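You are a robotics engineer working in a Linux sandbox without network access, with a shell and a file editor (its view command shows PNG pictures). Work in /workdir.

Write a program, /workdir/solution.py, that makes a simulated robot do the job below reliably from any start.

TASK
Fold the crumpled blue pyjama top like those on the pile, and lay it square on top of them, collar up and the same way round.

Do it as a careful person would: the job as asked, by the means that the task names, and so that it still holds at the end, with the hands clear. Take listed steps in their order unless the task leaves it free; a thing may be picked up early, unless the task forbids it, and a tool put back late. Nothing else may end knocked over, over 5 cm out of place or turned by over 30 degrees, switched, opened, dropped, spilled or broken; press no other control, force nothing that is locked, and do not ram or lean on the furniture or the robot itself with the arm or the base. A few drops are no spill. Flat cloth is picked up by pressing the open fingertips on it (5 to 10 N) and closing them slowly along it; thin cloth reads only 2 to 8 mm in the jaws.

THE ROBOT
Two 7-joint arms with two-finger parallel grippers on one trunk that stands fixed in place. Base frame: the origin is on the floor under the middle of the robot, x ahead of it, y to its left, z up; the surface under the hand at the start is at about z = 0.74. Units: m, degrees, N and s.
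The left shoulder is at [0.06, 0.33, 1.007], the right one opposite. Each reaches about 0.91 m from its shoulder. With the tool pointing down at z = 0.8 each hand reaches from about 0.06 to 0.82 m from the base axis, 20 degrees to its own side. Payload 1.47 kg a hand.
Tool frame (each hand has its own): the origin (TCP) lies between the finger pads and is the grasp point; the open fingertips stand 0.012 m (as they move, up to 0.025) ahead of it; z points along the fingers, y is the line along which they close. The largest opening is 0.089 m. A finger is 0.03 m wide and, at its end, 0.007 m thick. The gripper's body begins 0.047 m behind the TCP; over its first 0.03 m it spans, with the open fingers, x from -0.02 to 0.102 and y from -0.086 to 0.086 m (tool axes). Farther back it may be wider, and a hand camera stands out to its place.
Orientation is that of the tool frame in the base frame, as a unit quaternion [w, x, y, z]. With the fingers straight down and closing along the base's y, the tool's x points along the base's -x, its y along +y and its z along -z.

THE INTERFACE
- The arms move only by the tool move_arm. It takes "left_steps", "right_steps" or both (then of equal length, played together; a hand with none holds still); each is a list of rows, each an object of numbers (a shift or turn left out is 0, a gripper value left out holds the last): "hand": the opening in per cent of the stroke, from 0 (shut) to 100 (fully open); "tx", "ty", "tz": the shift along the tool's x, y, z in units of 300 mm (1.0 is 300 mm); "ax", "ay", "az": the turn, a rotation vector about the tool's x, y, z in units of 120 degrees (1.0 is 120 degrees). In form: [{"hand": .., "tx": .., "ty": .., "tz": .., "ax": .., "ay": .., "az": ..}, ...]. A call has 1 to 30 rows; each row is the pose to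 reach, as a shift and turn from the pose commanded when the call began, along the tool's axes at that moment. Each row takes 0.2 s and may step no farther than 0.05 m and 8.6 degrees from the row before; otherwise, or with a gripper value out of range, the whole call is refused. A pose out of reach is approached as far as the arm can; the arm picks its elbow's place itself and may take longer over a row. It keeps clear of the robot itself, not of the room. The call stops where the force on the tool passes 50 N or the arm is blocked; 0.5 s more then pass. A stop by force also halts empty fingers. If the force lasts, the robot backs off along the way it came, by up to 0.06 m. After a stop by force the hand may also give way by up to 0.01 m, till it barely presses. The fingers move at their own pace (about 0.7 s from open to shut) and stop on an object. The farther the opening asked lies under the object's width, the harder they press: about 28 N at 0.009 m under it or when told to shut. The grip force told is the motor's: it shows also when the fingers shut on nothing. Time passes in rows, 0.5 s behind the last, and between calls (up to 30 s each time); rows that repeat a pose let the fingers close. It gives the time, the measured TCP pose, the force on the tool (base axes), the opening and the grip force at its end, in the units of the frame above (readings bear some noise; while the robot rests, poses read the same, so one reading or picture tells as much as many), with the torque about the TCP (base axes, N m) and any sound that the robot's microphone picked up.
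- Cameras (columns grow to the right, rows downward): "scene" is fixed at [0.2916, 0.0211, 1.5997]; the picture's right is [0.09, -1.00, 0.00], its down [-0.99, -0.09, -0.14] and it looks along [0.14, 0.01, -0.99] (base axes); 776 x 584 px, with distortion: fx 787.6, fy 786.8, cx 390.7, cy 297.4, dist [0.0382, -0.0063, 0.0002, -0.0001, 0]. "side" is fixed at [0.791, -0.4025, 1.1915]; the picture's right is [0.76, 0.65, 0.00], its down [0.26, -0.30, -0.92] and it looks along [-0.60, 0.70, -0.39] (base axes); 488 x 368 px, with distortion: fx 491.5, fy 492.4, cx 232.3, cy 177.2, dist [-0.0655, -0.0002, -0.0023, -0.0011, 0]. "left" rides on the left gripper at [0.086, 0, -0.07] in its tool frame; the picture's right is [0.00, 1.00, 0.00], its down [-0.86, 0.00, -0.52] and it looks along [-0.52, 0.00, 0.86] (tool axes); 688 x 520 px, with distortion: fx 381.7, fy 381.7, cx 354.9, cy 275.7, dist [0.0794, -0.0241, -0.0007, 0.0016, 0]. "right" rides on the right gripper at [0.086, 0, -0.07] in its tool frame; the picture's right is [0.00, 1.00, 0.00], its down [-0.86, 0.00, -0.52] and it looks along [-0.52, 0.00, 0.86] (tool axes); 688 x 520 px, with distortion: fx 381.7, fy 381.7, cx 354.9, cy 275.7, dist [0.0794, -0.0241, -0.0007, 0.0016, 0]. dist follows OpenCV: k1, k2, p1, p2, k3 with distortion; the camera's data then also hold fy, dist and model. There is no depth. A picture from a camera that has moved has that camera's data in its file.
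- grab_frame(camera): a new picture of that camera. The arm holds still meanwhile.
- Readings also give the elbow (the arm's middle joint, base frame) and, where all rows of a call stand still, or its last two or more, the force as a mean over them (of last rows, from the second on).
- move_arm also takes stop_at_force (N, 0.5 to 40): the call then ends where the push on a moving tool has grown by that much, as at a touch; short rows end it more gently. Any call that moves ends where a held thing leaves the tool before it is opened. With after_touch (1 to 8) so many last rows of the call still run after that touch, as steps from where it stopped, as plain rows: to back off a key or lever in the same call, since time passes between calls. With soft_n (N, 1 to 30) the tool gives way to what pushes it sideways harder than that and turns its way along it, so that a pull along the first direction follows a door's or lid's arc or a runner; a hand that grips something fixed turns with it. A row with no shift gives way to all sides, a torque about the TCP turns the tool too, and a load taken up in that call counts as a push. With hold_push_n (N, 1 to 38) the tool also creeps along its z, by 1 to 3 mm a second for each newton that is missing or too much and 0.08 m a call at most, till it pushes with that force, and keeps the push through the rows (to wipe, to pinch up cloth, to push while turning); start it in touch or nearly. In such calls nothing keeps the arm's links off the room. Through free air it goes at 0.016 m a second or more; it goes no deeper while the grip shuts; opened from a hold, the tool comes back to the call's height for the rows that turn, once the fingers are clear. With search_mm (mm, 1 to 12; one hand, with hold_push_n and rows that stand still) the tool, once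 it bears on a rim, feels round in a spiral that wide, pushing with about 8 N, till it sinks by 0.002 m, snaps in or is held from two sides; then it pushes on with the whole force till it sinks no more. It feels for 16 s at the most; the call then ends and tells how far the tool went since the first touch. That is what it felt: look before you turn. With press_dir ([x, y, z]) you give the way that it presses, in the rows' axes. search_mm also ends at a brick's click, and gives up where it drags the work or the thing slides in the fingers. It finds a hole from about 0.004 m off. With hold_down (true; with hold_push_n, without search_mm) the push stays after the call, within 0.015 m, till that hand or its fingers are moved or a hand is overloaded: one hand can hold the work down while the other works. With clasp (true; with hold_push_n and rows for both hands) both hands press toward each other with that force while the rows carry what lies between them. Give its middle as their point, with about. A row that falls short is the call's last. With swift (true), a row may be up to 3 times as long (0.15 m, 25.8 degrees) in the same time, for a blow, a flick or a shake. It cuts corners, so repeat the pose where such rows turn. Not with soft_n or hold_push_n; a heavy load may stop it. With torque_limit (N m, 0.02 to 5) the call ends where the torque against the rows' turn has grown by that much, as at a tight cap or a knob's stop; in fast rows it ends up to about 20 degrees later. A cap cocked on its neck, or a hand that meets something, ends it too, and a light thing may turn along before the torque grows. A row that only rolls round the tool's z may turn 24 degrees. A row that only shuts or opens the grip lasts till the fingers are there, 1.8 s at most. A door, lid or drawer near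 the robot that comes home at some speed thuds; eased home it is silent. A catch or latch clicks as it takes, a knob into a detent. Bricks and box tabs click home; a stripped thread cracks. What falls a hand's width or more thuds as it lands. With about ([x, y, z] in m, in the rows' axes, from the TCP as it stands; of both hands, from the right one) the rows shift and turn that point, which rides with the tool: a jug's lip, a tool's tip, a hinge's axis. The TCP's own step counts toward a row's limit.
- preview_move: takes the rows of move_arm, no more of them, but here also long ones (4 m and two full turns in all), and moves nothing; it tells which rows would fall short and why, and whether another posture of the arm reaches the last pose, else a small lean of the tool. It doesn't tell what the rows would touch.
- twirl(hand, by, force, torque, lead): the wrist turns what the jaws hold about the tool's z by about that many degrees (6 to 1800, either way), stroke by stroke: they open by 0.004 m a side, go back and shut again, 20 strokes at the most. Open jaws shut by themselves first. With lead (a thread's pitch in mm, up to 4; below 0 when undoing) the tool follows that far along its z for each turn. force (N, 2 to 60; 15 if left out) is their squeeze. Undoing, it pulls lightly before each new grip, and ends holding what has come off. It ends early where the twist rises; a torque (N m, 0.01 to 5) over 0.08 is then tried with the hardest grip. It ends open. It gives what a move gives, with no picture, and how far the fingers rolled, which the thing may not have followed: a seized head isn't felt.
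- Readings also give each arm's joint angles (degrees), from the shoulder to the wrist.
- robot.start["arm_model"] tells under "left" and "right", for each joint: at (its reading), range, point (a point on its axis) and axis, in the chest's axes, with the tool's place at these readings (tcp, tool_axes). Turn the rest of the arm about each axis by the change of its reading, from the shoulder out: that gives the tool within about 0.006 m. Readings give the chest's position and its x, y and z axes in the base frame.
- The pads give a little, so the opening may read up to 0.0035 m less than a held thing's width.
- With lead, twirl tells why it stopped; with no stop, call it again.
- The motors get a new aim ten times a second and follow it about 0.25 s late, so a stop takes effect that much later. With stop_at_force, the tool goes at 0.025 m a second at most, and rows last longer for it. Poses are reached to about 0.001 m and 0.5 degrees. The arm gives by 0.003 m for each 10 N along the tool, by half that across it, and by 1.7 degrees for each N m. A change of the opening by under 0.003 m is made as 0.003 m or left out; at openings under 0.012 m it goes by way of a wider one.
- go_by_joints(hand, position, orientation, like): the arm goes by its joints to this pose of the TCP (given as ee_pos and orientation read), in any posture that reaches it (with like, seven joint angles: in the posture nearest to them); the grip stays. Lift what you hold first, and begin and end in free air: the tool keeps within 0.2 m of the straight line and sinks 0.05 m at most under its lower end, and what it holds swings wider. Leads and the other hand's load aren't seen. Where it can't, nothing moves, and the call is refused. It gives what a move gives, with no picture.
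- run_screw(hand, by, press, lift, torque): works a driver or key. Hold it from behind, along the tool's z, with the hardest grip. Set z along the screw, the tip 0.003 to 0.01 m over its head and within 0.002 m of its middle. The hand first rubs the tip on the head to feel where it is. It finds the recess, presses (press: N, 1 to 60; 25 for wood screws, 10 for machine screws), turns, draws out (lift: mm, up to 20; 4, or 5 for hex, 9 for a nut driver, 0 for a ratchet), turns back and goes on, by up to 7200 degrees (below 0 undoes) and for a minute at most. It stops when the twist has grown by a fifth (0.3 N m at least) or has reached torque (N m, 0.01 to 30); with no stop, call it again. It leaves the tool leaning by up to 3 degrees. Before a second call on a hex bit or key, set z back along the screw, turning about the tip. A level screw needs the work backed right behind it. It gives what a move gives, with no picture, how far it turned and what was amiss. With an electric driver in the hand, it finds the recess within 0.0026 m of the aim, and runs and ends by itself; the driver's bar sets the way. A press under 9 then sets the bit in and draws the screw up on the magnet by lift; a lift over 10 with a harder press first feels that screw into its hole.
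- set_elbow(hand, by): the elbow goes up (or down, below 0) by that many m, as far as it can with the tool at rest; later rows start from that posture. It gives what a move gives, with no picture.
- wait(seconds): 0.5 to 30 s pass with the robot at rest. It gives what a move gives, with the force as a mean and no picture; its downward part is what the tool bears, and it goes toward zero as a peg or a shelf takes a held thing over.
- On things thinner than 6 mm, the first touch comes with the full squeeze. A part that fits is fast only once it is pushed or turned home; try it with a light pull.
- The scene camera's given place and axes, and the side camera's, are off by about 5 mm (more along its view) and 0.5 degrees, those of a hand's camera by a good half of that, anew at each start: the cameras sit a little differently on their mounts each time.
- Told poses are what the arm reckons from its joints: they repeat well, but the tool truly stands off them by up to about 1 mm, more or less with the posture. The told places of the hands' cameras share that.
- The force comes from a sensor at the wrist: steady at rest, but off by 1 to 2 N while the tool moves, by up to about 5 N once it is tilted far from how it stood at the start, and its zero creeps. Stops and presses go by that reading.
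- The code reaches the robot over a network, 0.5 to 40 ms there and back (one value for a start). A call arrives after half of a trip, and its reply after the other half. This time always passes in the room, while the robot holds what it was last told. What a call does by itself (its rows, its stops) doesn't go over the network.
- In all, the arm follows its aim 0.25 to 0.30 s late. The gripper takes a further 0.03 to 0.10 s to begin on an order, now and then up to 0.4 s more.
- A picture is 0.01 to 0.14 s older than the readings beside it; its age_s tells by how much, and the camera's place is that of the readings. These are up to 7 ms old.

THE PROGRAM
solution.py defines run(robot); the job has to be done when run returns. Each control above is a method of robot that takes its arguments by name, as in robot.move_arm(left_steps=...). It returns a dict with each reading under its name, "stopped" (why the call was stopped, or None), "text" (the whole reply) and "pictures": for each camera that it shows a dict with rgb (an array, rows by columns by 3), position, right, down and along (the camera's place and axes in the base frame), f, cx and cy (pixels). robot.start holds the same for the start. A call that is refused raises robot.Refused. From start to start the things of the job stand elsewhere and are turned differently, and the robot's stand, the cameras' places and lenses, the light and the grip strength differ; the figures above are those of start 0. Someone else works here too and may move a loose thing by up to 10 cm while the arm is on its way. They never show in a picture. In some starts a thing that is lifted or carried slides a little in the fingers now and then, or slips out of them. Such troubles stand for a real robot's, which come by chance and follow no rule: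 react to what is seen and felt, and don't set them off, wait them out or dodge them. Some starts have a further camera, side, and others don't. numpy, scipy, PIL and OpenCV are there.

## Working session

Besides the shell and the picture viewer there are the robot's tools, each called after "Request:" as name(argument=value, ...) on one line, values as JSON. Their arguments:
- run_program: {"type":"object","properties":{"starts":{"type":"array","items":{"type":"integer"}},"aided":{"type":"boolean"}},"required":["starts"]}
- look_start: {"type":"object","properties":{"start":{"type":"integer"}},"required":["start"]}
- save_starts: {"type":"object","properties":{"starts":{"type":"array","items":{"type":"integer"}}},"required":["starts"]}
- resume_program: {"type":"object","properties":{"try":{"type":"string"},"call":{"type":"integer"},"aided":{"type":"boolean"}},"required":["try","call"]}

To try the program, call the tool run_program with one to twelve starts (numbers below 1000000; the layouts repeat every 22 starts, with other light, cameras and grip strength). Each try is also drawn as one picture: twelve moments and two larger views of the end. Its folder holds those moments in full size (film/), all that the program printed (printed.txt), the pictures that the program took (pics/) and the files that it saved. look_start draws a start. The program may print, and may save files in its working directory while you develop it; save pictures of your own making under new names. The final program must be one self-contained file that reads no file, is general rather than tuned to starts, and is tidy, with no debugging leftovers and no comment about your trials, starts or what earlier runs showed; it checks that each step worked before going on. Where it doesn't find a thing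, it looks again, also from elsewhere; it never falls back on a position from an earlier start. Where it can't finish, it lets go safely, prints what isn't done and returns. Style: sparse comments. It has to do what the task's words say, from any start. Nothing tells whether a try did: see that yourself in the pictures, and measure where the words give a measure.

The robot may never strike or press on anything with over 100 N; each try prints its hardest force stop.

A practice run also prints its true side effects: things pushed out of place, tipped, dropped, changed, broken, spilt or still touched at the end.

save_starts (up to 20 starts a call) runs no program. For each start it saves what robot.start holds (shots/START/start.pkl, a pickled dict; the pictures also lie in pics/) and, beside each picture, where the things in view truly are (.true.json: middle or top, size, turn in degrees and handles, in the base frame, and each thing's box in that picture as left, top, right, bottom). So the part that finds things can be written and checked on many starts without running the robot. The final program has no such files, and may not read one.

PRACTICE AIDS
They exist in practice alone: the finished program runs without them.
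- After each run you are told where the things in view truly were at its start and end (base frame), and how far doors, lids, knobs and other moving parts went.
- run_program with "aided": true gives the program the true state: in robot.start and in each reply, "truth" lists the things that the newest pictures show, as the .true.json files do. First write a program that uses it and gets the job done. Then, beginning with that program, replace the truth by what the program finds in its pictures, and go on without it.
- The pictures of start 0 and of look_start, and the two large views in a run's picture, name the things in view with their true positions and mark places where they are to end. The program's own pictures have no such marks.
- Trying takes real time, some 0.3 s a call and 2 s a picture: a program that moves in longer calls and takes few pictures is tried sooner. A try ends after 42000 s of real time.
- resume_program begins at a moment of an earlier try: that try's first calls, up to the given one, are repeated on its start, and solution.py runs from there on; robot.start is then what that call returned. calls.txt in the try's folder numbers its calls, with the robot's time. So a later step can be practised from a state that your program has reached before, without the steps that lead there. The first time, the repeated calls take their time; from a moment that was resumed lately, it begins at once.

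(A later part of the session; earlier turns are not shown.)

```bash
cd /workdir; for k in 8 13 17 21 0 16; do echo == $k; grep -v '^   #' runs/006_start$k/log.txt | grep -v '^      ' | grep -v truth | cut -c1-230; done; ls runs/006_start8
```

```text
== 8
FOUND blue top pics 4 z 0.750 area 0.0324 centre [0.598, -0.036] long [0.261]
FOUND pile pics 4 z 0.780 area 0.0362 centre [0.502, -0.361] long [0.25]
FOUND pile pics 2 z 0.780 area 0.0361 centre [0.5, -0.363] long [0.252]
BOX centre [0.502, -0.362] axis 1.6 w 0.175 l 0.216 fill 0.96 spill 0.003
SURVEY edge 0.305 height 0.7391 pile 0.7805 {'name': 'folded green pyjama top', 'centre': [0.501, -0.365, 0.771], 'size': [0.189, 0.229, 0.021], 'yaw': -89.0, 'tilt': 0, 'foot_top_z': [0.761, 0.782]}
FOUND blue top pics 2 z 0.745 area 0.0332 centre [0.6, -0.036] long [0.264]
FIT n24 err 3.70 worst 0.308 centre [0.746, -0.048] turn 234.8 crease 0 offset 1.000
FIT n4032 err 2.45 worst 0.212 centre [0.457, -0.004] turn 21.7 crease 138 offset 0.003
ACT cost 0.1 flip False {'right': [0.64, -0.14, 0.75, 20.86, 0.0, 0.0]} -> {'right': [0.4, 0.29, 0.75, 20.86, 0.0, 0.0]} {'stretch': False}
FOUND blue top pics 2 z 0.745 area 0.0580 centre [0.403, 0.08] long [0.413]
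FIT n24 err 1.44 worst 0.149 centre [0.281, 0.026] turn 112.7 crease 0 offset 1.000
FIT n4032 err 0.92 worst 0.068 centre [0.528, 0.124] turn 85.3 crease -72 offset -0.041
ACT cost 7.1 flip False {'left': [0.39, 0.29, 0.75, 48.67, -6.6, -7.51], 'right': [0.33, 0.16, 0.75, 18.67, 0.0, 0.0]} -> {'left': [0.68, 0.2, 0.75, 79.35, 0.0, 0.0], 'right': [0.7, -0.04, 0.75, 49.35, 0.0, 0.0]} {'stretch': False
SET DOWN <run_path>.Trouble: stopped in row 10 (right hand): the held thing left the tool; the commanded pose is now the measured one
FOUND blue top pics 2 z 0.745 area 0.0326 centre [0.453, 0.087] long [0.291]
FIT n24 err 3.19 worst 0.247 centre [0.314, 0.015] turn 82.6 crease 0 offset 1.000
FIT n4032 err 1.79 worst 0.150 centre [0.361, -0.036] turn 105.4 crease 136 offset 0.008
ACT cost 0.3 flip False {'left': [0.34, 0.15, 0.75, 25.99, 0.0, 0.0]} -> {'left': [0.4, -0.24, 0.75, 25.99, 0.0, 0.0]} {'stretch': False}
FOUND blue top pics 2 z 0.745 area 0.0653 centre [0.416, 0.006] long [0.46]
FIT n24 err 2.02 worst 0.142 centre [0.322, 0.003] turn 153.4 crease 0 offset 1.000
FIT n4032 err 0.79 worst 0.032 centre [0.527, -0.06] turn 291.9 crease 45 offset -0.027
ACT cost 5.6 flip False {'left': [0.33, -0.02, 0.75, -58.0, 0.0, -0.0], 'right': [0.39, -0.23, 0.75, -58.0, 0.0, -0.0]} -> {'left': [0.63, 0.17, 0.75, -46.59, 0.0, 0.0], 'right': [0.75, -0.06, 0.75, -46.59, 8.4, 3.23]} {'stretch':
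FOUND blue top pics 2 z 0.745 area 0.0648 centre [0.573, 0.085] long [0.414]
FIT n24 err 2.72 worst 0.257 centre [0.588, -0.006] turn 218.2 crease 0 offset 1.000
FIT n4032 err 1.08 worst 0.071 centre [0.543, -0.046] turn 221.1 crease 35 offset -0.005
ACT cost 0.7 flip False {'right': [0.77, -0.04, 0.75, 28.23, 13.22, 7.1]} -> {'right': [0.4, 0.29, 0.75, 28.23, 0.0, 0.0]} {'stretch': False}
FOUND blue top pics 2 z 0.745 area 0.0620 centre [0.39, 0.061] long [0.49]
FIT n24 err 1.14 worst 0.137 centre [0.272, 0.073] turn 261.6 crease 0 offset 1.000
FIT n4032 err 0.47 worst 0.041 centre [0.453, 0.013] turn 158.6 crease -177 offset 0.002
ACT cost 0.3 flip False {'left': [0.38, 0.28, 0.75, 7.45, 0.0, 0.0], 'right': [0.37, -0.16, 0.75, 18.56, 0.0, 0.0]} -> {'left': [0.76, 0.23, 0.75, 9.47, 1.48, -0.21], 'right': [0.76, -0.23, 0.75, 20.58, 1.48, 0.21]} {'stretch': Tr
FOUND blue top pics 2 z 0.745 area 0.1077 centre [0.662, -0.003] long [0.49]
FIT n24 err 1.38 worst 0.187 centre [0.713, 0.013] turn 130.5 crease 0 offset 1.000
FIT n4032 err 0.20 worst 0.024 centre [0.717, 0.013] turn 130.7 crease -131 offset 0.069
ACT cost 10.6 flip True {'left': [0.77, 0.22, 0.75, 7.34, 4.96, 0.64], 'right': [0.48, 0.11, 0.75, 22.34, 0.0, 0.0]} -> {'left': [0.78, 0.11, 0.76, 63.84, 10.06, -3.02], 'right': [0.72, -0.18, 0.75, 78.84, 0.0, 0.0]} {'stretch': F
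FOUND blue top pics 2 z 0.745 area 0.1350 centre [0.593, 0.01] long [0.495]
FIT n24 err 0.66 worst 0.052 centre [0.605, 0.016] turn 148.3 crease 0 offset 1.000
FACE front False call 136 neck [0.516, -0.129] turn 148.305
FLAT at call 136
ACT cost 0.5 flip False {'left': [0.59, 0.25, 0.75, 43.3, 0.0, 0.0], 'right': [0.36, 0.05, 0.75, 58.3, 0.0, 0.0]} -> {'left': [0.64, 0.21, 0.75, 43.3, 0.0, 0.0], 'right': [0.58, -0.09, 0.75, 58.3, 0.0, 0.0]} {}
FOUND blue top pics 2 z 0.747 area 0.0970 centre [0.628, -0.008] long [0.454]
FIT n1 err 0.31 worst 0.021 centre [0.574, 0.029] turn 151.3 crease -2 offset 0.054
CREASE 0.053 146.995
ACT cost 0.9 flip False {'left': [0.78, 0.13, 0.75, 42.0, 11.15, 10.04], 'right': [0.7, -0.18, 0.75, 57.0, 0.0, 0.0]} -> {'left': [0.82, 0.11, 0.76, 42.0, 22.66, 6.66], 'right': [0.55, -0.09, 0.75, 57.0, 0.0, 0.0]} {}
FOUND blue top pics 2 z 0.747 area 0.0720 centre [0.636, 0.016] long [0.451]
BOX centre [0.633, 0.013] axis -127.3 w 0.167 l 0.425 fill 1.01 spill 0.015
STRIP at call 165
ACT cost 7.0 flip False {'left': [0.71, 0.21, 0.75, -52.32, 18.34, -23.74], 'right': [0.8, 0.14, 0.75, 22.68, 46.13, 19.28]} -> {'left': [0.48, -0.09, 0.76, -52.32, 18.34, -23.74], 'right': [0.59, -0.16, 0.76, 22.68, 46.13, 19.28]
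ENDED BY Trouble('the cloth is not in the fingers')
SET DOWN <run_path>.Trouble: the cloth is not in the fingers
END 298.3 {'name': 'blue pyjama top', 'centre': [0.627, 0.002, 0.748], 'corners': [[0.834, 0.118, 0.758], [0.685, 0.228, 0.742], [0.441, -0.115, 0.742], [0.593, -0.19, 0.751]], 'top_z': 0.778, 'own_corners': [[0.714, 0.195, 0.756]
== 13
FOUND blue top pics 4 z 0.750 area 0.0322 centre [0.393, -0.036] long [0.263]
FOUND pile pics 4 z 0.780 area 0.0354 centre [0.403, -0.362] long [0.249]
FOUND pile pics 2 z 0.780 area 0.0357 centre [0.402, -0.365] long [0.25]
BOX centre [0.404, -0.365] axis 2.0 w 0.175 l 0.212 fill 0.97 spill 0.004
SURVEY edge 0.207 height 0.7394 pile 0.7802 {'name': 'folded green pyjama top', 'centre': [0.401, -0.365, 0.771], 'size': [0.189, 0.229, 0.021], 'yaw': -89.0, 'tilt': 0, 'foot_top_z': [0.761, 0.782]}
FOUND blue top pics 2 z 0.745 area 0.0323 centre [0.394, -0.037] long [0.261]
FIT n24 err 3.53 worst 0.170 centre [0.257, -0.014] turn 43.2 crease 0 offset 1.000
FIT n4032 err 2.40 worst 0.146 centre [0.267, -0.05] turn 51.1 crease -176 offset 0.011
ACT cost 0.3 flip False {'left': [0.5, -0.08, 0.75, 51.12, 0.0, 0.0]} -> {'left': [0.41, 0.39, 0.75, 51.12, 0.0, 0.0]} {'stretch': False}
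FOUND blue top pics 2 z 0.745 area 0.0412 centre [0.407, 0.199] long [0.406]
FIT n24 err 2.98 worst 0.166 centre [0.276, 0.222] turn 162.6 crease 0 offset 1.000
FIT n4032 err 1.69 worst 0.118 centre [0.271, 0.211] turn 10.4 crease -179 offset -0.005
ACT cost 0.1 flip False {'left': [0.43, 0.03, 0.75, 4.23, 0.0, 0.0]} -> {'left': [0.41, 0.39, 0.75, 4.23, 0.0, 0.0]} {'stretch': False}
FOUND blue top pics 2 z 0.745 area 0.0450 centre [0.423, 0.192] long [0.386]
FIT n24 err 2.97 worst 0.181 centre [0.281, 0.178] turn 105.4 crease 0 offset 1.000
FIT n4032 err 1.67 worst 0.140 centre [0.289, 0.216] turn 32.1 crease 128 offset 0.007
ACT cost 0.0 flip False {'left': [0.39, 0.04, 0.75, -34.66, 0.0, -0.0]} -> {'left': [0.41, 0.39, 0.75, -34.66, 0.0, 0.0]} {'stretch': False}
FOUND blue top pics 2 z 0.745 area 0.0632 centre [0.417, 0.161] long [0.474]
FIT n24 err 2.66 worst 0.152 centre [0.32, 0.171] turn 271.5 crease 0 offset 1.000
FIT n4032 err 1.06 worst 0.067 centre [0.527, 0.169] turn 93.3 crease -87 offset 0.011
ACT cost 0.6 flip False {'left': [0.4, 0.39, 0.75, 12.71, 0.0, 0.0], 'right': [0.44, -0.04, 0.75, 10.03, 0.0, 0.0]} -> {'left': [0.75, 0.18, 0.75, 7.52, 1.47, -0.32], 'right': [0.75, -0.28, 0.75, 4.84, 0.0, 0.0]} {'stretch': True}
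FOUND blue top pics 4 z 0.745 area 0.0702 centre [0.695, -0.06] long [0.466]
FIT n24 err 2.53 worst 0.268 centre [0.782, -0.078] turn 218.2 crease 0 offset 1.000
FIT n4032 err 0.81 worst 0.043 centre [0.791, -0.07] turn 217.9 crease 135 offset 0.013
ACT cost 2.4 flip False {'left': [0.57, -0.0, 0.75, -68.27, 0.0, -0.0], 'right': [0.67, -0.26, 0.75, -53.27, 0.0, -0.0]} -> {'left': [0.29, 0.09, 0.75, -72.96, 0.0, 0.0], 'right': [0.37, -0.2, 0.75, -57.96, 0.0, 0.0]} {'stretch': 
FOUND blue top pics 2 z 0.745 area 0.1333 centre [0.496, 0.003] long [0.483]
FIT n24 err 0.76 worst 0.035 centre [0.486, 0.017] turn 217.6 crease 0 offset 1.000
FACE front True call 106 neck [0.59, -0.118] turn 217.588
ACT cost 3.3 flip True {'left': [0.48, 0.22, 0.75, -32.61, 0.0, -0.0], 'right': [0.73, 0.06, 0.75, -2.61, 19.98, -0.91]} -> {'left': [0.31, 0.09, 0.75, -80.04, 0.0, 0.0], 'right': [0.37, -0.2, 0.75, -50.04, 0.0, 0.0]} {'stretch': 
FOUND blue top pics 2 z 0.745 area 0.1302 centre [0.501, -0.022] long [0.477]
FIT n24 err 0.93 worst 0.044 centre [0.492, -0.027] turn 207.0 crease 0 offset 1.000
FIT n4032 err 0.54 worst 0.037 centre [0.492, -0.03] turn 207.5 crease 57 offset 0.189
ACT cost 2.3 flip False {'left': [0.32, 0.1, 0.75, -76.8, 0.0, -0.0], 'right': [0.37, -0.14, 0.75, 73.2, 0.0, 0.0]} -> {'left': [0.31, 0.09, 0.75, -80.56, 0.0, 0.0], 'right': [0.36, -0.21, 0.75, 69.44, 0.0, 0.0]} {'stretch': False
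FOUND blue top pics 2 z 0.745 area 0.1272 centre [0.475, -0.067] long [0.49]
FIT n24 err 1.06 worst 0.041 centre [0.483, -0.054] turn 203.6 crease 0 offset 1.000
FIT n4032 err 0.63 worst 0.077 centre [0.488, -0.045] turn 206.1 crease -154 offset 0.117
ACT cost 3.3 flip False {'left': [0.28, 0.07, 0.75, -81.09, 0.0, -0.0], 'right': [0.33, -0.25, 0.75, 83.91, 0.0, 0.0]} -> {'left': [0.29, 0.09, 0.75, -76.43, 0.0, 0.0], 'right': [0.36, -0.21, 0.75, 88.57, 0.0, 0.0]} {'stretch': Fa
FOUND blue top pics 2 z 0.745 area 0.1350 centre [0.495, -0.008] long [0.503]
FIT n24 err 0.63 worst 0.020 centre [0.493, -0.003] turn 211.0 crease 0 offset 1.000
FACE front False call 152 neck [0.581, -0.149] turn 211.015
FLAT at call 152
ACT cost 0.6 flip False {'left': [0.28, 0.08, 0.75, -58.99, 0.0, -0.0], 'right': [0.36, -0.21, 0.75, -43.99, 0.0, -0.0]} -> {'left': [0.35, 0.12, 0.75, -58.99, 0.0, 0.0], 'right': [0.56, -0.09, 0.75, -43.99, 0.0, 0.0]} {}
FOUND blue top pics 4 z 0.747 area 0.1039 centre [0.525, 0.013] long [0.457]
FIT n1 err 0.22 worst 0.015 centre [0.481, -0.013] turn 212.0 crease 1 offset 0.075
CREASE 0.076 -147.152
ACT cost 1.5 flip False {'left': [0.52, 0.21, 0.75, -57.15, 0.0, -0.0], 'right': [0.73, 0.02, 0.75, -27.15, 17.8, -9.13]} -> {'left': [0.45, 0.17, 0.75, -57.15, 0.0, 0.0], 'right': [0.55, -0.11, 0.75, -27.15, 17.8, -9.13]} {}
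FOUND blue top pics 2 z 0.747 area 0.0717 centre [0.494, 0.009] long [0.446]
BOX centre [0.497, 0.002] axis -57.5 w 0.176 l 0.424 fill 0.96 spill 0.007
STRIP at call 185
ACT cost 3.5 flip False {'left': [0.65, -0.12, 0.75, 2.49, 9.99, 0.43], 'right': [0.54, -0.19, 0.75, 32.49, 37.96, 24.17]} -> {'left': [0.47, 0.18, 0.76, 2.49, 9.99, 0.43], 'right': [0.35, 0.12, 0.77, 32.49, 37.96, 24.17]} {}
ENDED BY Trouble('the cloth is not in the fingers')
SET DOWN <run_path>.Trouble: the cloth is not in the fingers
END 316.0 {'name': 'blue pyjama top', 'centre': [0.5, -0.003, 0.749], 'corners': [[0.672, -0.102, 0.751], [0.458, 0.224, 0.742], [0.311, 0.143, 0.753], [0.543, -0.199, 0.748]], 'top_z': 0.789, 'own_corners': [[0.337, 0.154, 0.752]
== 17
FOUND blue top pics 4 z 0.750 area 0.0325 centre [0.549, 0.083] long [0.264]
FOUND pile pics 4 z 0.780 area 0.0358 centre [0.55, -0.313] long [0.25]
FOUND pile pics 2 z 0.781 area 0.0358 centre [0.549, -0.315] long [0.251]
BOX centre [0.551, -0.315] axis 1.9 w 0.175 l 0.212 fill 0.96 spill 0.004
SURVEY edge 0.353 height 0.7394 pile 0.7808 {'name': 'folded green pyjama top', 'centre': [0.551, -0.315, 0.771], 'size': [0.189, 0.229, 0.021], 'yaw': -89.0, 'tilt': 0, 'foot_top_z': [0.761, 0.782]}
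FOUND blue top pics 2 z 0.745 area 0.0334 centre [0.552, 0.083] long [0.266]
FIT n24 err 3.57 worst 0.222 centre [0.404, 0.08] turn 110.8 crease 0 offset 1.000
FIT n4032 err 2.36 worst 0.212 centre [0.501, -0.038] turn 194.8 crease 4 offset 0.010
ACT cost 0.1 flip False {'left': [0.64, 0.0, 0.75, 27.88, 0.0, 0.0]} -> {'left': [0.45, 0.41, 0.75, 27.88, 0.0, 0.0]} {'stretch': False}
FOUND blue top pics 2 z 0.745 area 0.0492 centre [0.442, 0.208] long [0.432]
FIT n24 err 1.97 worst 0.156 centre [0.321, 0.232] turn 259.2 crease 0 offset 1.000
FIT n4032 err 1.02 worst 0.106 centre [0.534, 0.208] turn 164.8 crease 180 offset -0.002
ACT cost 0.3 flip False {'left': [0.44, 0.42, 0.75, -12.72, 0.0, -0.0], 'right': [0.46, 0.03, 0.75, 19.36, 0.0, 0.0]} -> {'left': [0.76, 0.26, 0.75, -15.58, 1.49, -0.16], 'right': [0.76, -0.2, 0.75, 16.5, 2.95, 0.53]} {'stretch': 
FOUND blue top pics 2 z 0.745 area 0.1048 centre [0.655, 0.022] long [0.467]
FIT n24 err 1.77 worst 0.155 centre [0.703, 0.018] turn 268.4 crease 0 offset 1.000
FIT n4032 err 0.36 worst 0.052 centre [0.706, 0.022] turn 270.9 crease 88 offset 0.097
ACT cost 11.3 flip True {'left': [0.51, 0.16, 0.75, 75.62, 0.0, 0.0], 'right': [0.51, -0.11, 0.75, 75.62, 0.0, 0.0]} -> {'left': [0.83, -0.01, 0.77, 28.97, 30.23, -13.23], 'right': [0.65, -0.18, 0.75, 28.97, 0.0, 0.0]} {'stretch':
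FOUND blue top pics 4 z 0.745 area 0.1251 centre [0.629, 0.046] long [0.472]
FIT n24 err 1.18 worst 0.045 centre [0.637, 0.038] turn 38.3 crease 0 offset 1.000
FIT n4032 err 0.60 worst 0.047 centre [0.639, 0.032] turn 39.6 crease -89 offset 0.176
ACT cost 8.1 flip True {'left': [0.42, 0.03, 0.75, -25.89, 4.5, -2.18], 'right': [0.6, -0.13, 0.75, 124.11, -2.8, 4.14]} -> {'left': [0.79, 0.11, 0.76, -96.69, 11.48, -3.48], 'right': [0.68, -0.17, 0.75, 53.31, 0.0, 0.0]} {'stretc
FOUND blue top pics 2 z 0.745 area 0.1034 centre [0.601, -0.011] long [0.423]
FIT n24 err 2.00 worst 0.132 centre [0.585, -0.056] turn 2.0 crease 0 offset 1.000
FIT n4032 err 0.92 worst 0.106 centre [0.673, -0.033] turn 254.1 crease 76 offset 0.075
ACT cost 9.2 flip True {'left': [0.46, -0.11, 0.75, -32.76, 16.82, -10.82], 'right': [0.56, -0.17, 0.75, -17.76, -19.05, 6.1]} -> {'left': [0.65, 0.23, 0.75, -58.91, 0.0, 0.0], 'right': [0.81, -0.03, 0.76, -43.91, 23.69, 9.44]} {'
SET DOWN <run_path>.Trouble: stopped in row 10 (right hand): the held thing left the tool; the commanded pose is now the measured one
FOUND blue top pics 2 z 0.745 area 0.0328 centre [0.469, 0.043] long [0.254]
FIT n24 err 3.08 worst 0.245 centre [0.34, -0.034] turn 139.2 crease 0 offset 1.000
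FIT n4032 err 1.41 worst 0.095 centre [0.403, 0.163] turn 72.0 crease -3 offset -0.001
ACT cost 0.2 flip False {'left': [0.56, -0.02, 0.75, 31.16, 0.0, 0.0]} -> {'left': [0.45, 0.41, 0.75, 31.16, 0.0, 0.0]} {'stretch': False}
FOUND blue top pics 2 z 0.745 area 0.0448 centre [0.469, 0.252] long [0.398]
FIT n24 err 2.56 worst 0.132 centre [0.334, 0.233] turn 19.3 crease 0 offset 1.000
FIT n4032 err 1.45 worst 0.105 centre [0.614, 0.271] turn 82.1 crease -85 offset 0.003
ACT cost 0.0 flip False {'left': [0.49, 0.07, 0.75, -4.7, 0.0, -0.0]} -> {'left': [0.45, 0.41, 0.75, -4.7, 0.0, 0.0]} {'stretch': False}
FOUND blue top pics 2 z 0.745 area 0.0497 centre [0.424, 0.196] long [0.433]
FIT n24 err 1.23 worst 0.112 centre [0.305, 0.218] turn 171.6 crease 0 offset 1.000
FIT n4032 err 0.57 worst 0.037 centre [0.441, 0.189] turn 291.0 crease 71 offset 0.051
ACT cost 7.6 flip True {'left': [0.44, 0.4, 0.75, 49.57, -9.73, -11.42], 'right': [0.37, 0.26, 0.75, 64.57, 6.44, 13.55]} -> {'left': [0.76, 0.2, 0.75, 52.05, 1.47, -0.27], 'right': [0.66, -0.03, 0.75, 67.05, 0.0, 0.0]} {'stretch'
< truncated lines 146-152 >
...ners': [[0.605, 0.127, 0.765], [0.463, 0.296, 0.743], [0.414, 0.241, 0.764], [0.521, 0.067, 0.75]], 'top_z': 0.853, 'own_corners': [[0.417, 0.232, 0.756], [
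== 21
FOUND blue top pics 4 z 0.750 area 0.0331 centre [0.576, -0.22] long [0.263]
FOUND pile pics 4 z 0.780 area 0.0363 centre [0.546, -0.613] long [0.251]
FOUND pile pics 2 z 0.781 area 0.0357 centre [0.545, -0.615] long [0.25]
BOX centre [0.547, -0.615] axis 1.6 w 0.174 l 0.212 fill 0.96 spill 0.003
SURVEY edge 0.351 height 0.7404 pile 0.7815 {'name': 'folded green pyjama top', 'centre': [0.551, -0.615, 0.771], 'size': [0.189, 0.229, 0.021], 'yaw': -89.0, 'tilt': 0, 'foot_top_z': [0.761, 0.782]}
FOUND blue top pics 2 z 0.746 area 0.0337 centre [0.578, -0.222] long [0.265]
FIT n24 err 3.51 worst 0.231 centre [0.429, -0.236] turn 317.6 crease 0 offset 1.000
FIT n4032 err 2.34 worst 0.213 centre [0.499, -0.328] turn 180.0 crease 5 offset 0.010
ACT cost 0.0 flip False {'right': [0.64, -0.32, 0.75, 26.0, 0.0, 0.0]} -> {'right': [0.45, 0.04, 0.75, 26.0, 0.0, 0.0]} {'stretch': False}
FOUND blue top pics 2 z 0.746 area 0.0585 centre [0.455, -0.164] long [0.41]
FIT n24 err 1.64 worst 0.131 centre [0.347, -0.171] turn 32.7 crease 0 offset 1.000
FIT n4032 err 0.97 worst 0.065 centre [0.498, -0.143] turn 303.6 crease 71 offset 0.042
ACT cost 0.1 flip False {'right': [0.45, -0.33, 0.75, -5.17, 0.0, -0.0]} -> {'right': [0.45, 0.04, 0.75, -5.17, 0.0, 0.0]} {'stretch': False}
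FOUND blue top pics 2 z 0.746 area 0.0570 centre [0.46, -0.15] long [0.424]
FIT n24 err 2.52 worst 0.156 centre [0.37, -0.127] turn 63.9 crease 0 offset 1.000
FIT n4032 err 1.28 worst 0.075 centre [0.562, -0.152] turn 246.3 crease 110 offset 0.014
ACT cost 0.0 flip False {'right': [0.49, -0.34, 0.75, 6.14, 0.0, 0.0]} -> {'right': [0.45, 0.04, 0.75, 6.14, 0.0, 0.0]} {'stretch': False}
FOUND blue top pics 2 z 0.746 area 0.0451 centre [0.466, -0.14] long [0.371]
FIT n24 err 2.38 worst 0.135 centre [0.317, -0.157] turn 97.3 crease 0 offset 1.000
FIT n4032 err 1.75 worst 0.174 centre [0.613, -0.149] turn 211.7 crease 127 offset -0.004
ACT cost 0.0 flip False {'right': [0.51, -0.29, 0.75, 36.96, 0.0, 0.0]} -> {'right': [0.45, 0.04, 0.75, 36.96, 0.0, 0.0]} {'stretch': False}
FOUND blue top pics 2 z 0.746 area 0.0453 centre [0.458, -0.151] long [0.372]
FIT n24 err 2.21 worst 0.152 centre [0.314, -0.153] turn 98.1 crease 0 offset 1.000
FIT n4032 err 1.72 worst 0.121 centre [0.589, -0.14] turn 317.4 crease 53 offset 0.005
ACT cost 0.1 flip False {'right': [0.4, -0.29, 0.75, -7.27, 0.0, -0.0]} -> {'right': [0.45, 0.04, 0.75, -7.27, 0.0, 0.0]} {'stretch': False}
FOUND blue top pics 2 z 0.746 area 0.0599 centre [0.454, -0.178] long [0.441]
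FIT n24 err 1.72 worst 0.124 centre [0.344, -0.193] turn 276.4 crease 0 offset 1.000
FIT n4032 err 1.00 worst 0.062 centre [0.534, -0.169] turn 21.1 crease -6 offset 0.005
ACT cost 0.3 flip False {'left': [0.45, 0.02, 0.75, -26.03, 0.0, -0.0], 'right': [0.45, -0.38, 0.75, -1.4, 0.0, -0.0]} -> {'left': [0.67, 0.11, 0.75, -10.82, 0.0, 0.0], 'right': [0.78, -0.33, 0.75, 13.81, 4.5, 0.0]} {'stretch': Tr
FOUND blue top pics 2 z 0.746 area 0.0666 centre [0.679, -0.127] long [0.466]
FIT n24 err 2.96 worst 0.254 centre [0.75, -0.091] turn 332.2 crease 0 offset 1.000
FIT n4032 err 0.93 worst 0.049 centre [0.788, -0.098] turn 337.2 crease 43 offset -0.000
ACT cost 3.6 flip False {'left': [0.67, 0.09, 0.75, -1.9, 0.0, -0.0], 'right': [0.59, -0.21, 0.75, -57.59, 0.0, -0.0]} -> {'left': [0.74, 0.08, 0.75, 27.34, 4.23, -1.53], 'right': [0.85, -0.32, 0.76, -28.36, 19.5, 0.23]} {'stretch
FOUND blue top pics 4 z 0.746 area 0.0476 centre [0.773, -0.162] long [0.397]
FIT n24 err 3.09 worst 0.287 centre [0.895, -0.147] turn 186.5 crease 0 offset 1.000
FIT n4032 err 1.44 worst 0.157 centre [0.635, -0.143] turn 295.8 crease -140 offset 0.018
ACT cost 0.8 flip False {'left': [0.77, 0.04, 0.75, -30.73, 12.89, -7.66]} -> {'left': [0.45, -0.24, 0.75, -30.73, 0.0, 0.0]} {'stretch': False}
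SET DOWN <run_path>.Trouble: stopped in row 20 (left hand): the arm was blocked (forearm on something outside); the commanded pose is now the measured one
FOUND blue top pics 2 z 0.746 area 0.0202 centre [0.587, -0.173] long [0.182]
FIT n24 err 3.99 worst 0.265 centre [0.418, -0.23] turn 139.2 crease 0 offset 1.000
FIT n4032 err 3.00 worst 0.171 centre [0.456, -0.293] turn 217.6 crease 15 offset 0.001
ENDED BY GiveUp('time')
SET DOWN <run_path>.GiveUp: time
END 267.1 {'name': 'blue pyjama top', 'centre': [0.585, -0.175, 0.78], 'corners': [[0.678, -0.168, 0.756], [0.574, -0.096, 0.759], [0.499, -0.132, 0.793], [0.587, -0.265, 0.781]], 'top_z': 0.846, 'own_corners': [[0.61, -0.236, 0.7
== 0
FOUND blue top pics 4 z 0.750 area 0.0320 centre [0.488, 0.056] long [0.261]
FOUND pile pics 4 z 0.780 area 0.0358 centre [0.447, -0.313] long [0.25]
FOUND pile pics 2 z 0.780 area 0.0352 centre [0.445, -0.315] long [0.25]
BOX centre [0.448, -0.314] axis 1.4 w 0.174 l 0.210 fill 0.96 spill 0.005
SURVEY edge 0.249 height 0.74 pile 0.78 {'name': 'folded green pyjama top', 'centre': [0.451, -0.315, 0.771], 'size': [0.189, 0.229, 0.021], 'yaw': -89.0, 'tilt': 0, 'foot_top_z': [0.761, 0.782]}
FOUND blue top pics 2 z 0.746 area 0.0323 centre [0.49, 0.055] long [0.261]
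FIT n24 err 3.70 worst 0.317 centre [0.616, 0.138] turn 329.9 crease 0 offset 1.000
FIT n4032 err 2.37 worst 0.218 centre [0.444, -0.072] turn 196.6 crease 4 offset 0.008
ACT cost 0.1 flip False {'left': [0.57, -0.02, 0.75, 29.22, 0.0, 0.0]} -> {'left': [0.4, 0.39, 0.75, 29.22, 0.0, 0.0]} {'stretch': False}
FOUND blue top pics 2 z 0.746 area 0.0577 centre [0.395, 0.179] long [0.414]
FIT n24 err 2.48 worst 0.158 centre [0.289, 0.176] turn 29.0 crease 0 offset 1.000
FIT n4032 err 1.16 worst 0.081 centre [0.284, 0.184] turn 180.5 crease -1 offset -0.003
ACT cost 0.0 flip False {'left': [0.41, 0.01, 0.75, -1.95, 0.0, -0.0]} -> {'left': [0.4, 0.39, 0.75, -1.95, 0.0, 0.0]} {'stretch': False}
FOUND blue top pics 2 z 0.746 area 0.0566 centre [0.414, 0.199] long [0.409]
FIT n24 err 2.84 worst 0.150 centre [0.298, 0.223] turn 78.8 crease 0 offset 1.000
FIT n4032 err 1.37 worst 0.088 centre [0.544, 0.199] turn 246.8 crease 112 offset 0.002
ACT cost 0.1 flip False {'left': [0.45, 0.01, 0.75, 5.15, 0.0, 0.0]} -> {'left': [0.4, 0.39, 0.75, 5.15, 0.0, 0.0]} {'stretch': False}
FOUND blue top pics 2 z 0.746 area 0.0602 centre [0.412, 0.181] long [0.429]
FIT n24 err 2.85 worst 0.154 centre [0.331, 0.217] turn 61.5 crease 0 offset 1.000
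FIT n4032 err 1.21 worst 0.072 centre [0.545, 0.184] turn 261.2 crease 97 offset -0.007
ACT cost 0.1 flip False {'left': [0.46, -0.01, 0.75, 9.25, 0.0, 0.0]} -> {'left': [0.4, 0.39, 0.75, 9.25, 0.0, 0.0]} {'stretch': False}
FOUND blue top pics 2 z 0.746 area 0.0589 centre [0.394, 0.181] long [0.432]
FIT n24 err 2.60 worst 0.157 centre [0.287, 0.162] turn 27.0 crease 0 offset 1.000
FIT n4032 err 1.22 worst 0.078 centre [0.289, 0.172] turn 178.3 crease -0 offset 0.002
ACT cost 0.3 flip False {'left': [0.4, 0.37, 0.75, -15.37, 0.0, -0.0], 'right': [0.39, -0.02, 0.75, 4.95, 0.0, 0.0]} -> {'left': [0.76, 0.23, 0.75, -13.21, 1.49, -0.21], 'right': [0.76, -0.23, 0.75, 7.12, 1.49, 0.21]} {'stretch': 
FOUND blue top pics 2 z 0.746 area 0.0893 centre [0.692, 0.002] long [0.473]
FIT n24 err 2.09 worst 0.219 centre [0.757, -0.003] turn 213.7 crease 0 offset 1.000
FIT n4032 err 0.37 worst 0.027 centre [0.834, -0.004] turn -4.3 crease 5 offset -0.034
ACT cost 3.9 flip True {'left': [0.53, 0.09, 0.75, -54.61, 0.0, -0.0], 'right': [0.64, -0.21, 0.75, 95.39, -0.0, 0.0]} -> {'left': [0.39, 0.28, 0.75, -89.79, 0.0, 0.0], 'right': [0.31, -0.02, 0.75, 60.21, 0.0, 0.0]} {'stretch': Fa
FOUND blue top pics 2 z 0.746 area 0.1334 centre [0.524, 0.091] long [0.486]
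FIT n24 err 0.73 worst 0.042 centre [0.525, 0.103] turn 182.8 crease 0 offset 1.000
FACE front False call 117 neck [0.533, -0.067] turn 182.757
FLAT at call 117
ACT cost 0.8 flip False {'left': [0.39, 0.27, 0.75, -72.24, 0.0, -0.0], 'right': [0.32, -0.03, 0.75, 92.76, -0.0, 0.0]} -> {'left': [0.44, 0.28, 0.75, -72.24, 0.0, 0.0], 'right': [0.55, -0.02, 0.75, 92.76, 0.0, 0.0]} {}
FOUND blue top pics 2 z 0.748 area 0.1009 centre [0.563, 0.098] long [0.465]
FIT n1 err 0.43 worst 0.019 centre [0.512, 0.092] turn 185.9 crease -0 offset 0.072
CREASE 0.071 -176.805
ACT cost 1.5 flip False {'left': [0.62, 0.28, 0.75, -71.81, 0.0, -0.0], 'right': [0.74, 0.0, 0.75, 78.19, 4.09, 19.58]} -> {'left': [0.62, 0.28, 0.75, -71.81, 0.0, 0.0], 'right': [0.53, -0.01, 0.75, 78.19, 4.09, 19.58]} {}
FOUND blue top pics 2 z 0.748 area 0.0776 centre [0.536, 0.113] long [0.44]
BOX centre [0.535, 0.095] axis -87.9 w 0.180 l 0.419 fill 1.03 spill 0.043
STRIP at call 145
ACT cost 1.5 flip False {'left': [0.61, -0.09, 0.75, 2.15, -5.0, -0.19], 'right': [0.48, -0.09, 0.75, 17.15, 28.67, 8.85]} -> {'left': [0.59, 0.27, 0.76, 2.15, -5.0, -0.19], 'right': [0.46, 0.26, 0.76, 17.15, 28.67, 8.85]} {}
FOUND blue top pics 2 z 0.754 area 0.0440 centre [0.534, 0.205] long [0.297]
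BOX centre [0.542, 0.21] axis 99.1 w 0.227 l 0.227 fill 0.86 spill 0.017
BUNDLE at call 163
FOUND pile pics 2 z 0.780 area 0.0354 centre [0.446, -0.315] long [0.249]
BOX centre [0.448, -0.315] axis 1.4 w 0.174 l 0.210 fill 0.97 spill 0.004
two hands impossible
ENDED BY GiveUp('time')
SET DOWN <run_path>.GiveUp: time
END 274.6 {'name': 'blue pyjama top', 'centre': [0.54, 0.19, 0.754], 'corners': [[0.645, 0.296, 0.75], [0.393, 0.303, 0.743], [0.44, 0.112, 0.755], [0.617, 0.098, 0.759]], 'top_z': 0.782, 'own_corners': [[0.393, 0.303, 0.743], [0.
== 16
FOUND blue top pics 4 z 0.750 area 0.0323 centre [0.569, 0.023] long [0.263]
FOUND pile pics 4 z 0.780 area 0.0350 centre [0.597, -0.36] long [0.249]
FOUND pile pics 2 z 0.780 area 0.0348 centre [0.597, -0.364] long [0.247]
BOX centre [0.599, -0.364] axis 1.7 w 0.173 l 0.207 fill 0.97 spill 0.004
SURVEY edge 0.397 height 0.7393 pile 0.7801 {'name': 'folded green pyjama top', 'centre': [0.601, -0.365, 0.771], 'size': [0.189, 0.229, 0.021], 'yaw': -89.0, 'tilt': 0, 'foot_top_z': [0.761, 0.782]}
FOUND blue top pics 2 z 0.745 area 0.0321 centre [0.572, 0.023] long [0.262]
FIT n24 err 3.43 worst 0.263 centre [0.438, -0.062] turn 257.9 crease 0 offset 1.000
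FIT n4032 err 2.36 worst 0.100 centre [0.475, 0.128] turn 286.9 crease 174 offset 0.009
ACT cost 0.4 flip False {'left': [0.66, -0.05, 0.75, 30.36, 4.31, 2.53]} -> {'left': [0.49, -0.19, 0.75, 30.36, 0.0, 0.0]} {'stretch': False}
FOUND blue top pics 2 z 0.745 area 0.0454 centre [0.46, 0.01] long [0.436]
FIT n24 err 0.76 worst 0.050 centre [0.318, 0.014] turn 286.6 crease 0 offset 1.000
FACE front True call 44 neck [0.481, 0.063] turn 286.602
ACT cost 10.4 flip True {'left': [0.42, -0.11, 0.75, -45.56, 17.5, -17.85], 'right': [0.49, -0.18, 0.75, -30.56, -21.53, 12.71]} -> {'left': [0.64, 0.06, 0.75, -55.0, 0.0, 0.0], 'right': [0.8, -0.16, 0.76, -40.0, 11.71, 2.63]} {'s
SET DOWN <run_path>.Trouble: stopped in row 9 (left hand): the held thing left the tool; the commanded pose is now the measured one
FOUND blue top pics 2 z 0.745 area 0.0424 centre [0.522, -0.043] long [0.316]
FIT n24 err 2.62 worst 0.175 centre [0.413, 0.003] turn 105.9 crease 0 offset 1.000
FIT n4032 err 0.75 worst 0.076 centre [0.442, -0.131] turn 96.0 crease -172 offset 0.019
ACT cost 10.3 flip True {'left': [0.64, 0.03, 0.75, 6.51, 0.0, 0.0], 'right': [0.42, -0.05, 0.75, 21.51, 0.0, 0.0]} -> {'left': [0.76, 0.17, 0.75, 60.01, 2.92, -0.67], 'right': [0.68, -0.11, 0.75, 75.01, 0.0, 0.0]} {'stretch': Fal
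FOUND blue top pics 2 z 0.745 area 0.0750 centre [0.622, 0.075] long [0.41]
FIT n24 err 2.55 worst 0.177 centre [0.574, 0.002] turn 155.8 crease 0 offset 1.000
FIT n4032 err 1.30 worst 0.107 centre [0.621, 0.183] turn 343.9 crease 111 offset 0.022
ACT cost 0.1 flip False {'right': [0.67, -0.13, 0.75, 10.11, 0.0, 0.0]} -> {'right': [0.43, 0.28, 0.75, 10.11, 1.57, 2.56]} {'stretch': False}
FOUND blue top pics 2 z 0.745 area 0.0646 centre [0.497, 0.051] long [0.461]
FIT n24 err 1.84 worst 0.152 centre [0.385, 0.075] turn 273.0 crease 0 offset 1.000
FIT n4032 err 0.83 worst 0.077 centre [0.567, 0.124] turn 209.4 crease -179 offset -0.004
ACT cost 0.3 flip False {'left': [0.43, 0.27, 0.75, 26.32, 0.0, 0.0], 'right': [0.5, -0.14, 0.75, -2.29, 0.0, -0.0]} -> {'left': [0.76, 0.23, 0.75, 16.49, 1.49, -0.21], 'right': [0.76, -0.23, 0.75, -12.12, 1.49, 0.21]} {'stretch':
FOUND blue top pics 2 z 0.745 area 0.0867 centre [0.67, 0.013] long [0.478]
FIT n24 err 1.92 worst 0.224 centre [0.747, -0.005] turn 49.0 crease 0 offset 1.000
FIT n4032 err 0.30 worst 0.025 centre [0.825, -0.0] turn 314.7 crease 47 offset -0.039
ACT cost 13.6 flip False {'left': [0.52, -0.09, 0.75, -10.32, 0.0, -0.0], 'right': [0.77, -0.21, 0.75, -10.32, 4.92, -0.9]} -> {'left': [0.81, 0.19, 0.76, -78.77, 13.26, -2.51], 'right': [0.79, -0.11, 0.76, -78.77, 12.94, 3.83]} {
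FOUND blue top pics 2 z 0.745 area 0.1016 centre [0.655, 0.059] long [0.48]
FIT n24 err 1.75 worst 0.154 centre [0.658, 0.002] turn 13.9 crease 0 offset 1.000
FIT n4032 err 0.49 worst 0.045 centre [0.646, -0.005] turn 20.8 crease -131 offset 0.050
ACT cost 13.0 flip False {'left': [0.81, 0.18, 0.75, -53.91, 11.78, -16.16], 'right': [0.84, -0.1, 0.75, 51.09, 18.84, 23.34]} -> {'left': [0.81, 0.19, 0.76, -62.27, 13.26, -2.52], 'right': [0.8, -0.12, 0.76, 42.73, 14.41, 4.15]} 
FOUND blue top pics 2 z 0.745 area 0.1183 centre [0.645, 0.049] long [0.468]
FIT n24 err 1.45 worst 0.061 centre [0.646, 0.018] turn 6.5 crease 0 offset 1.000
FIT n4032 err 0.67 worst 0.042 centre [0.645, 0.015] turn 5.2 crease -92 offset 0.156
ACT cost 11.7 flip False {'left': [0.81, 0.17, 0.75, -51.18, 12.54, -15.58], 'right': [0.79, -0.05, 0.75, 53.82, 11.81, 16.14]} -> {'left': [0.78, 0.17, 0.75, -37.95, 7.33, -1.6], 'right': [0.82, -0.13, 0.76, 67.05, 17.39, 4.65]} 
FOUND blue top pics 2 z 0.745 area 0.0857 centre [0.662, 0.018] long [0.414]
FIT n24 err 2.49 worst 0.157 centre [0.623, 0.055] turn 238.9 crease 0 offset 1.000
FIT n4032 err 1.03 worst 0.101 centre [0.811, -0.041] turn 298.6 crease 45 offset -0.041
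ENDED BY GiveUp('time')
SET DOWN <run_path>.GiveUp: time
END 257.1 {'name': 'blue pyjama top', 'centre': [0.668, 0.03, 0.751], 'corners': [[0.838, -0.02, 0.742], [0.779, 0.211, 0.758], [0.439, -0.033, 0.747], [0.642, -0.191, 0.742]], 'top_z': 0.785, 'own_corners': [[0.796, -0.038, 0.742
calls.txt
film
film.png
log.txt
m01.npz
m01_blue.png
m02.npz
m02_pile.png
m03.npz
m03_pile.png
m04_clear.png
m05.npz
m05_blue.png
m06_act.png
m07.npz
m07_blue.png
m08_act.png
m09.npz
m09_blue.png
m10_act.png
m11.npz
m11_blue.png
m12_act.png
m13.npz
m13_blue.png
m14_act.png
m15.npz
m15_blue.png
m16_act.png
m17.npz
m17_blue.png
m18_act.png
m19.npz
m19_blue.png
m20_act.png
m21.npz
m21_blue.png
m22_act.png
m23.npz
m23_blue.png
m24_act.png
pics
printed.txt
solution.py
```

```bash
cd /workdir && cat dev/sheet.py dev/show.py dev/ms.py; cat > dev/maps.py <<'EOF'
import sys, glob, cv2, numpy as np
d = sys.argv[1]
pat = sys.argv[2] if len(sys.argv) > 2 else 'act'
cols = int(sys.argv[3]) if len(sys.argv) > 3 else 4
fs = sorted(glob.glob(d + '/m*_act.png'))
last = sorted(glob.glob(d + '/m*_blue.png'))[-1]
if not fs or last > fs[-1]: fs.append(last)
if pat != 'act': fs = sorted(glob.glob(d + f'/m*_{pat}.png'))
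ims = []
for f in fs:
    im = cv2.imread(f)[30:430, 20:440].copy()
    cv2.putText(im, f.split('/')[-1][:3], (3, 16), 0, 0.55, (255, 255, 255), 2)
    ims.append(im)
while len(ims) % cols: ims.append(ims[0] * 0)
cv2.imwrite('view/a.png' if len(sys.argv) < 5 else sys.argv[4], np.vstack([np.hstack(ims[i:i + cols]) for i in range(0, len(ims), cols)]))
EOF
python dev/maps.py runs/006_start8 act 4 view/a.png; python dev/maps.py runs/006_start13 act 4 view/b.png; python dev/maps.py runs/006_start0 act 4 view/c.png
```

```text
import cv2,numpy as np
def sheet(ims,cols,w,path,labels=None):
    out=[]
    h=max(int(im.shape[0]*w/im.shape[1]) for im in ims)
    for i,im in enumerate(ims):
        r=cv2.resize(im,(w,int(im.shape[0]*w/im.shape[1])),interpolation=cv2.INTER_AREA)
        if r.ndim==2: r=cv2.cvtColor(r,cv2.COLOR_GRAY2BGR)
        t=np.zeros((h,w,3),np.uint8);t[:r.shape[0]]=r
        if labels: cv2.putText(t,str(labels[i]),(4,16),0,0.55,(0,255,255),2)
        out.append(t)
    while len(out)%cols: out.append(np.zeros_like(out[0]))
    cv2.imwrite(path,np.vstack([np.hstack(out[i:i+cols]) for i in range(0,len(out),cols)]))
import sys,glob
sys.path.insert(0,'/workdir/dev')
from tools import *
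# show.py run cams cols width [from to]
run,cams,cols,w=sys.argv[1],sys.argv[2].split(','),int(sys.argv[3]),int(sys.argv[4])
fs=[f for r in run.split(',') for f in sorted(glob.glob(f'/workdir/runs/{r}/pics/*.png')) if f[:-4].split('_')[-1] in cams]
if len(sys.argv)>5:
    fs=[f for f in fs if int(sys.argv[5])<=int(os.path.basename(f)[:3])<=int(sys.argv[6])]
sheet([cv2.imread(f) for f in fs],cols,w,'/workdir/view/a.png',[f.split('/')[-3][4:]+' '+f.split('/')[-1][:-4] for f in fs])
print(len(fs))
import cv2,numpy as np,sys
rows=int(sys.argv[2]) if len(sys.argv)>2 else 1
cv2.imwrite('/workdir/view/a.png',np.vstack([cv2.imread(f'/workdir/mock/{k}/sheet.png')[:306*rows] for k in sys.argv[1].split(',')]))
```

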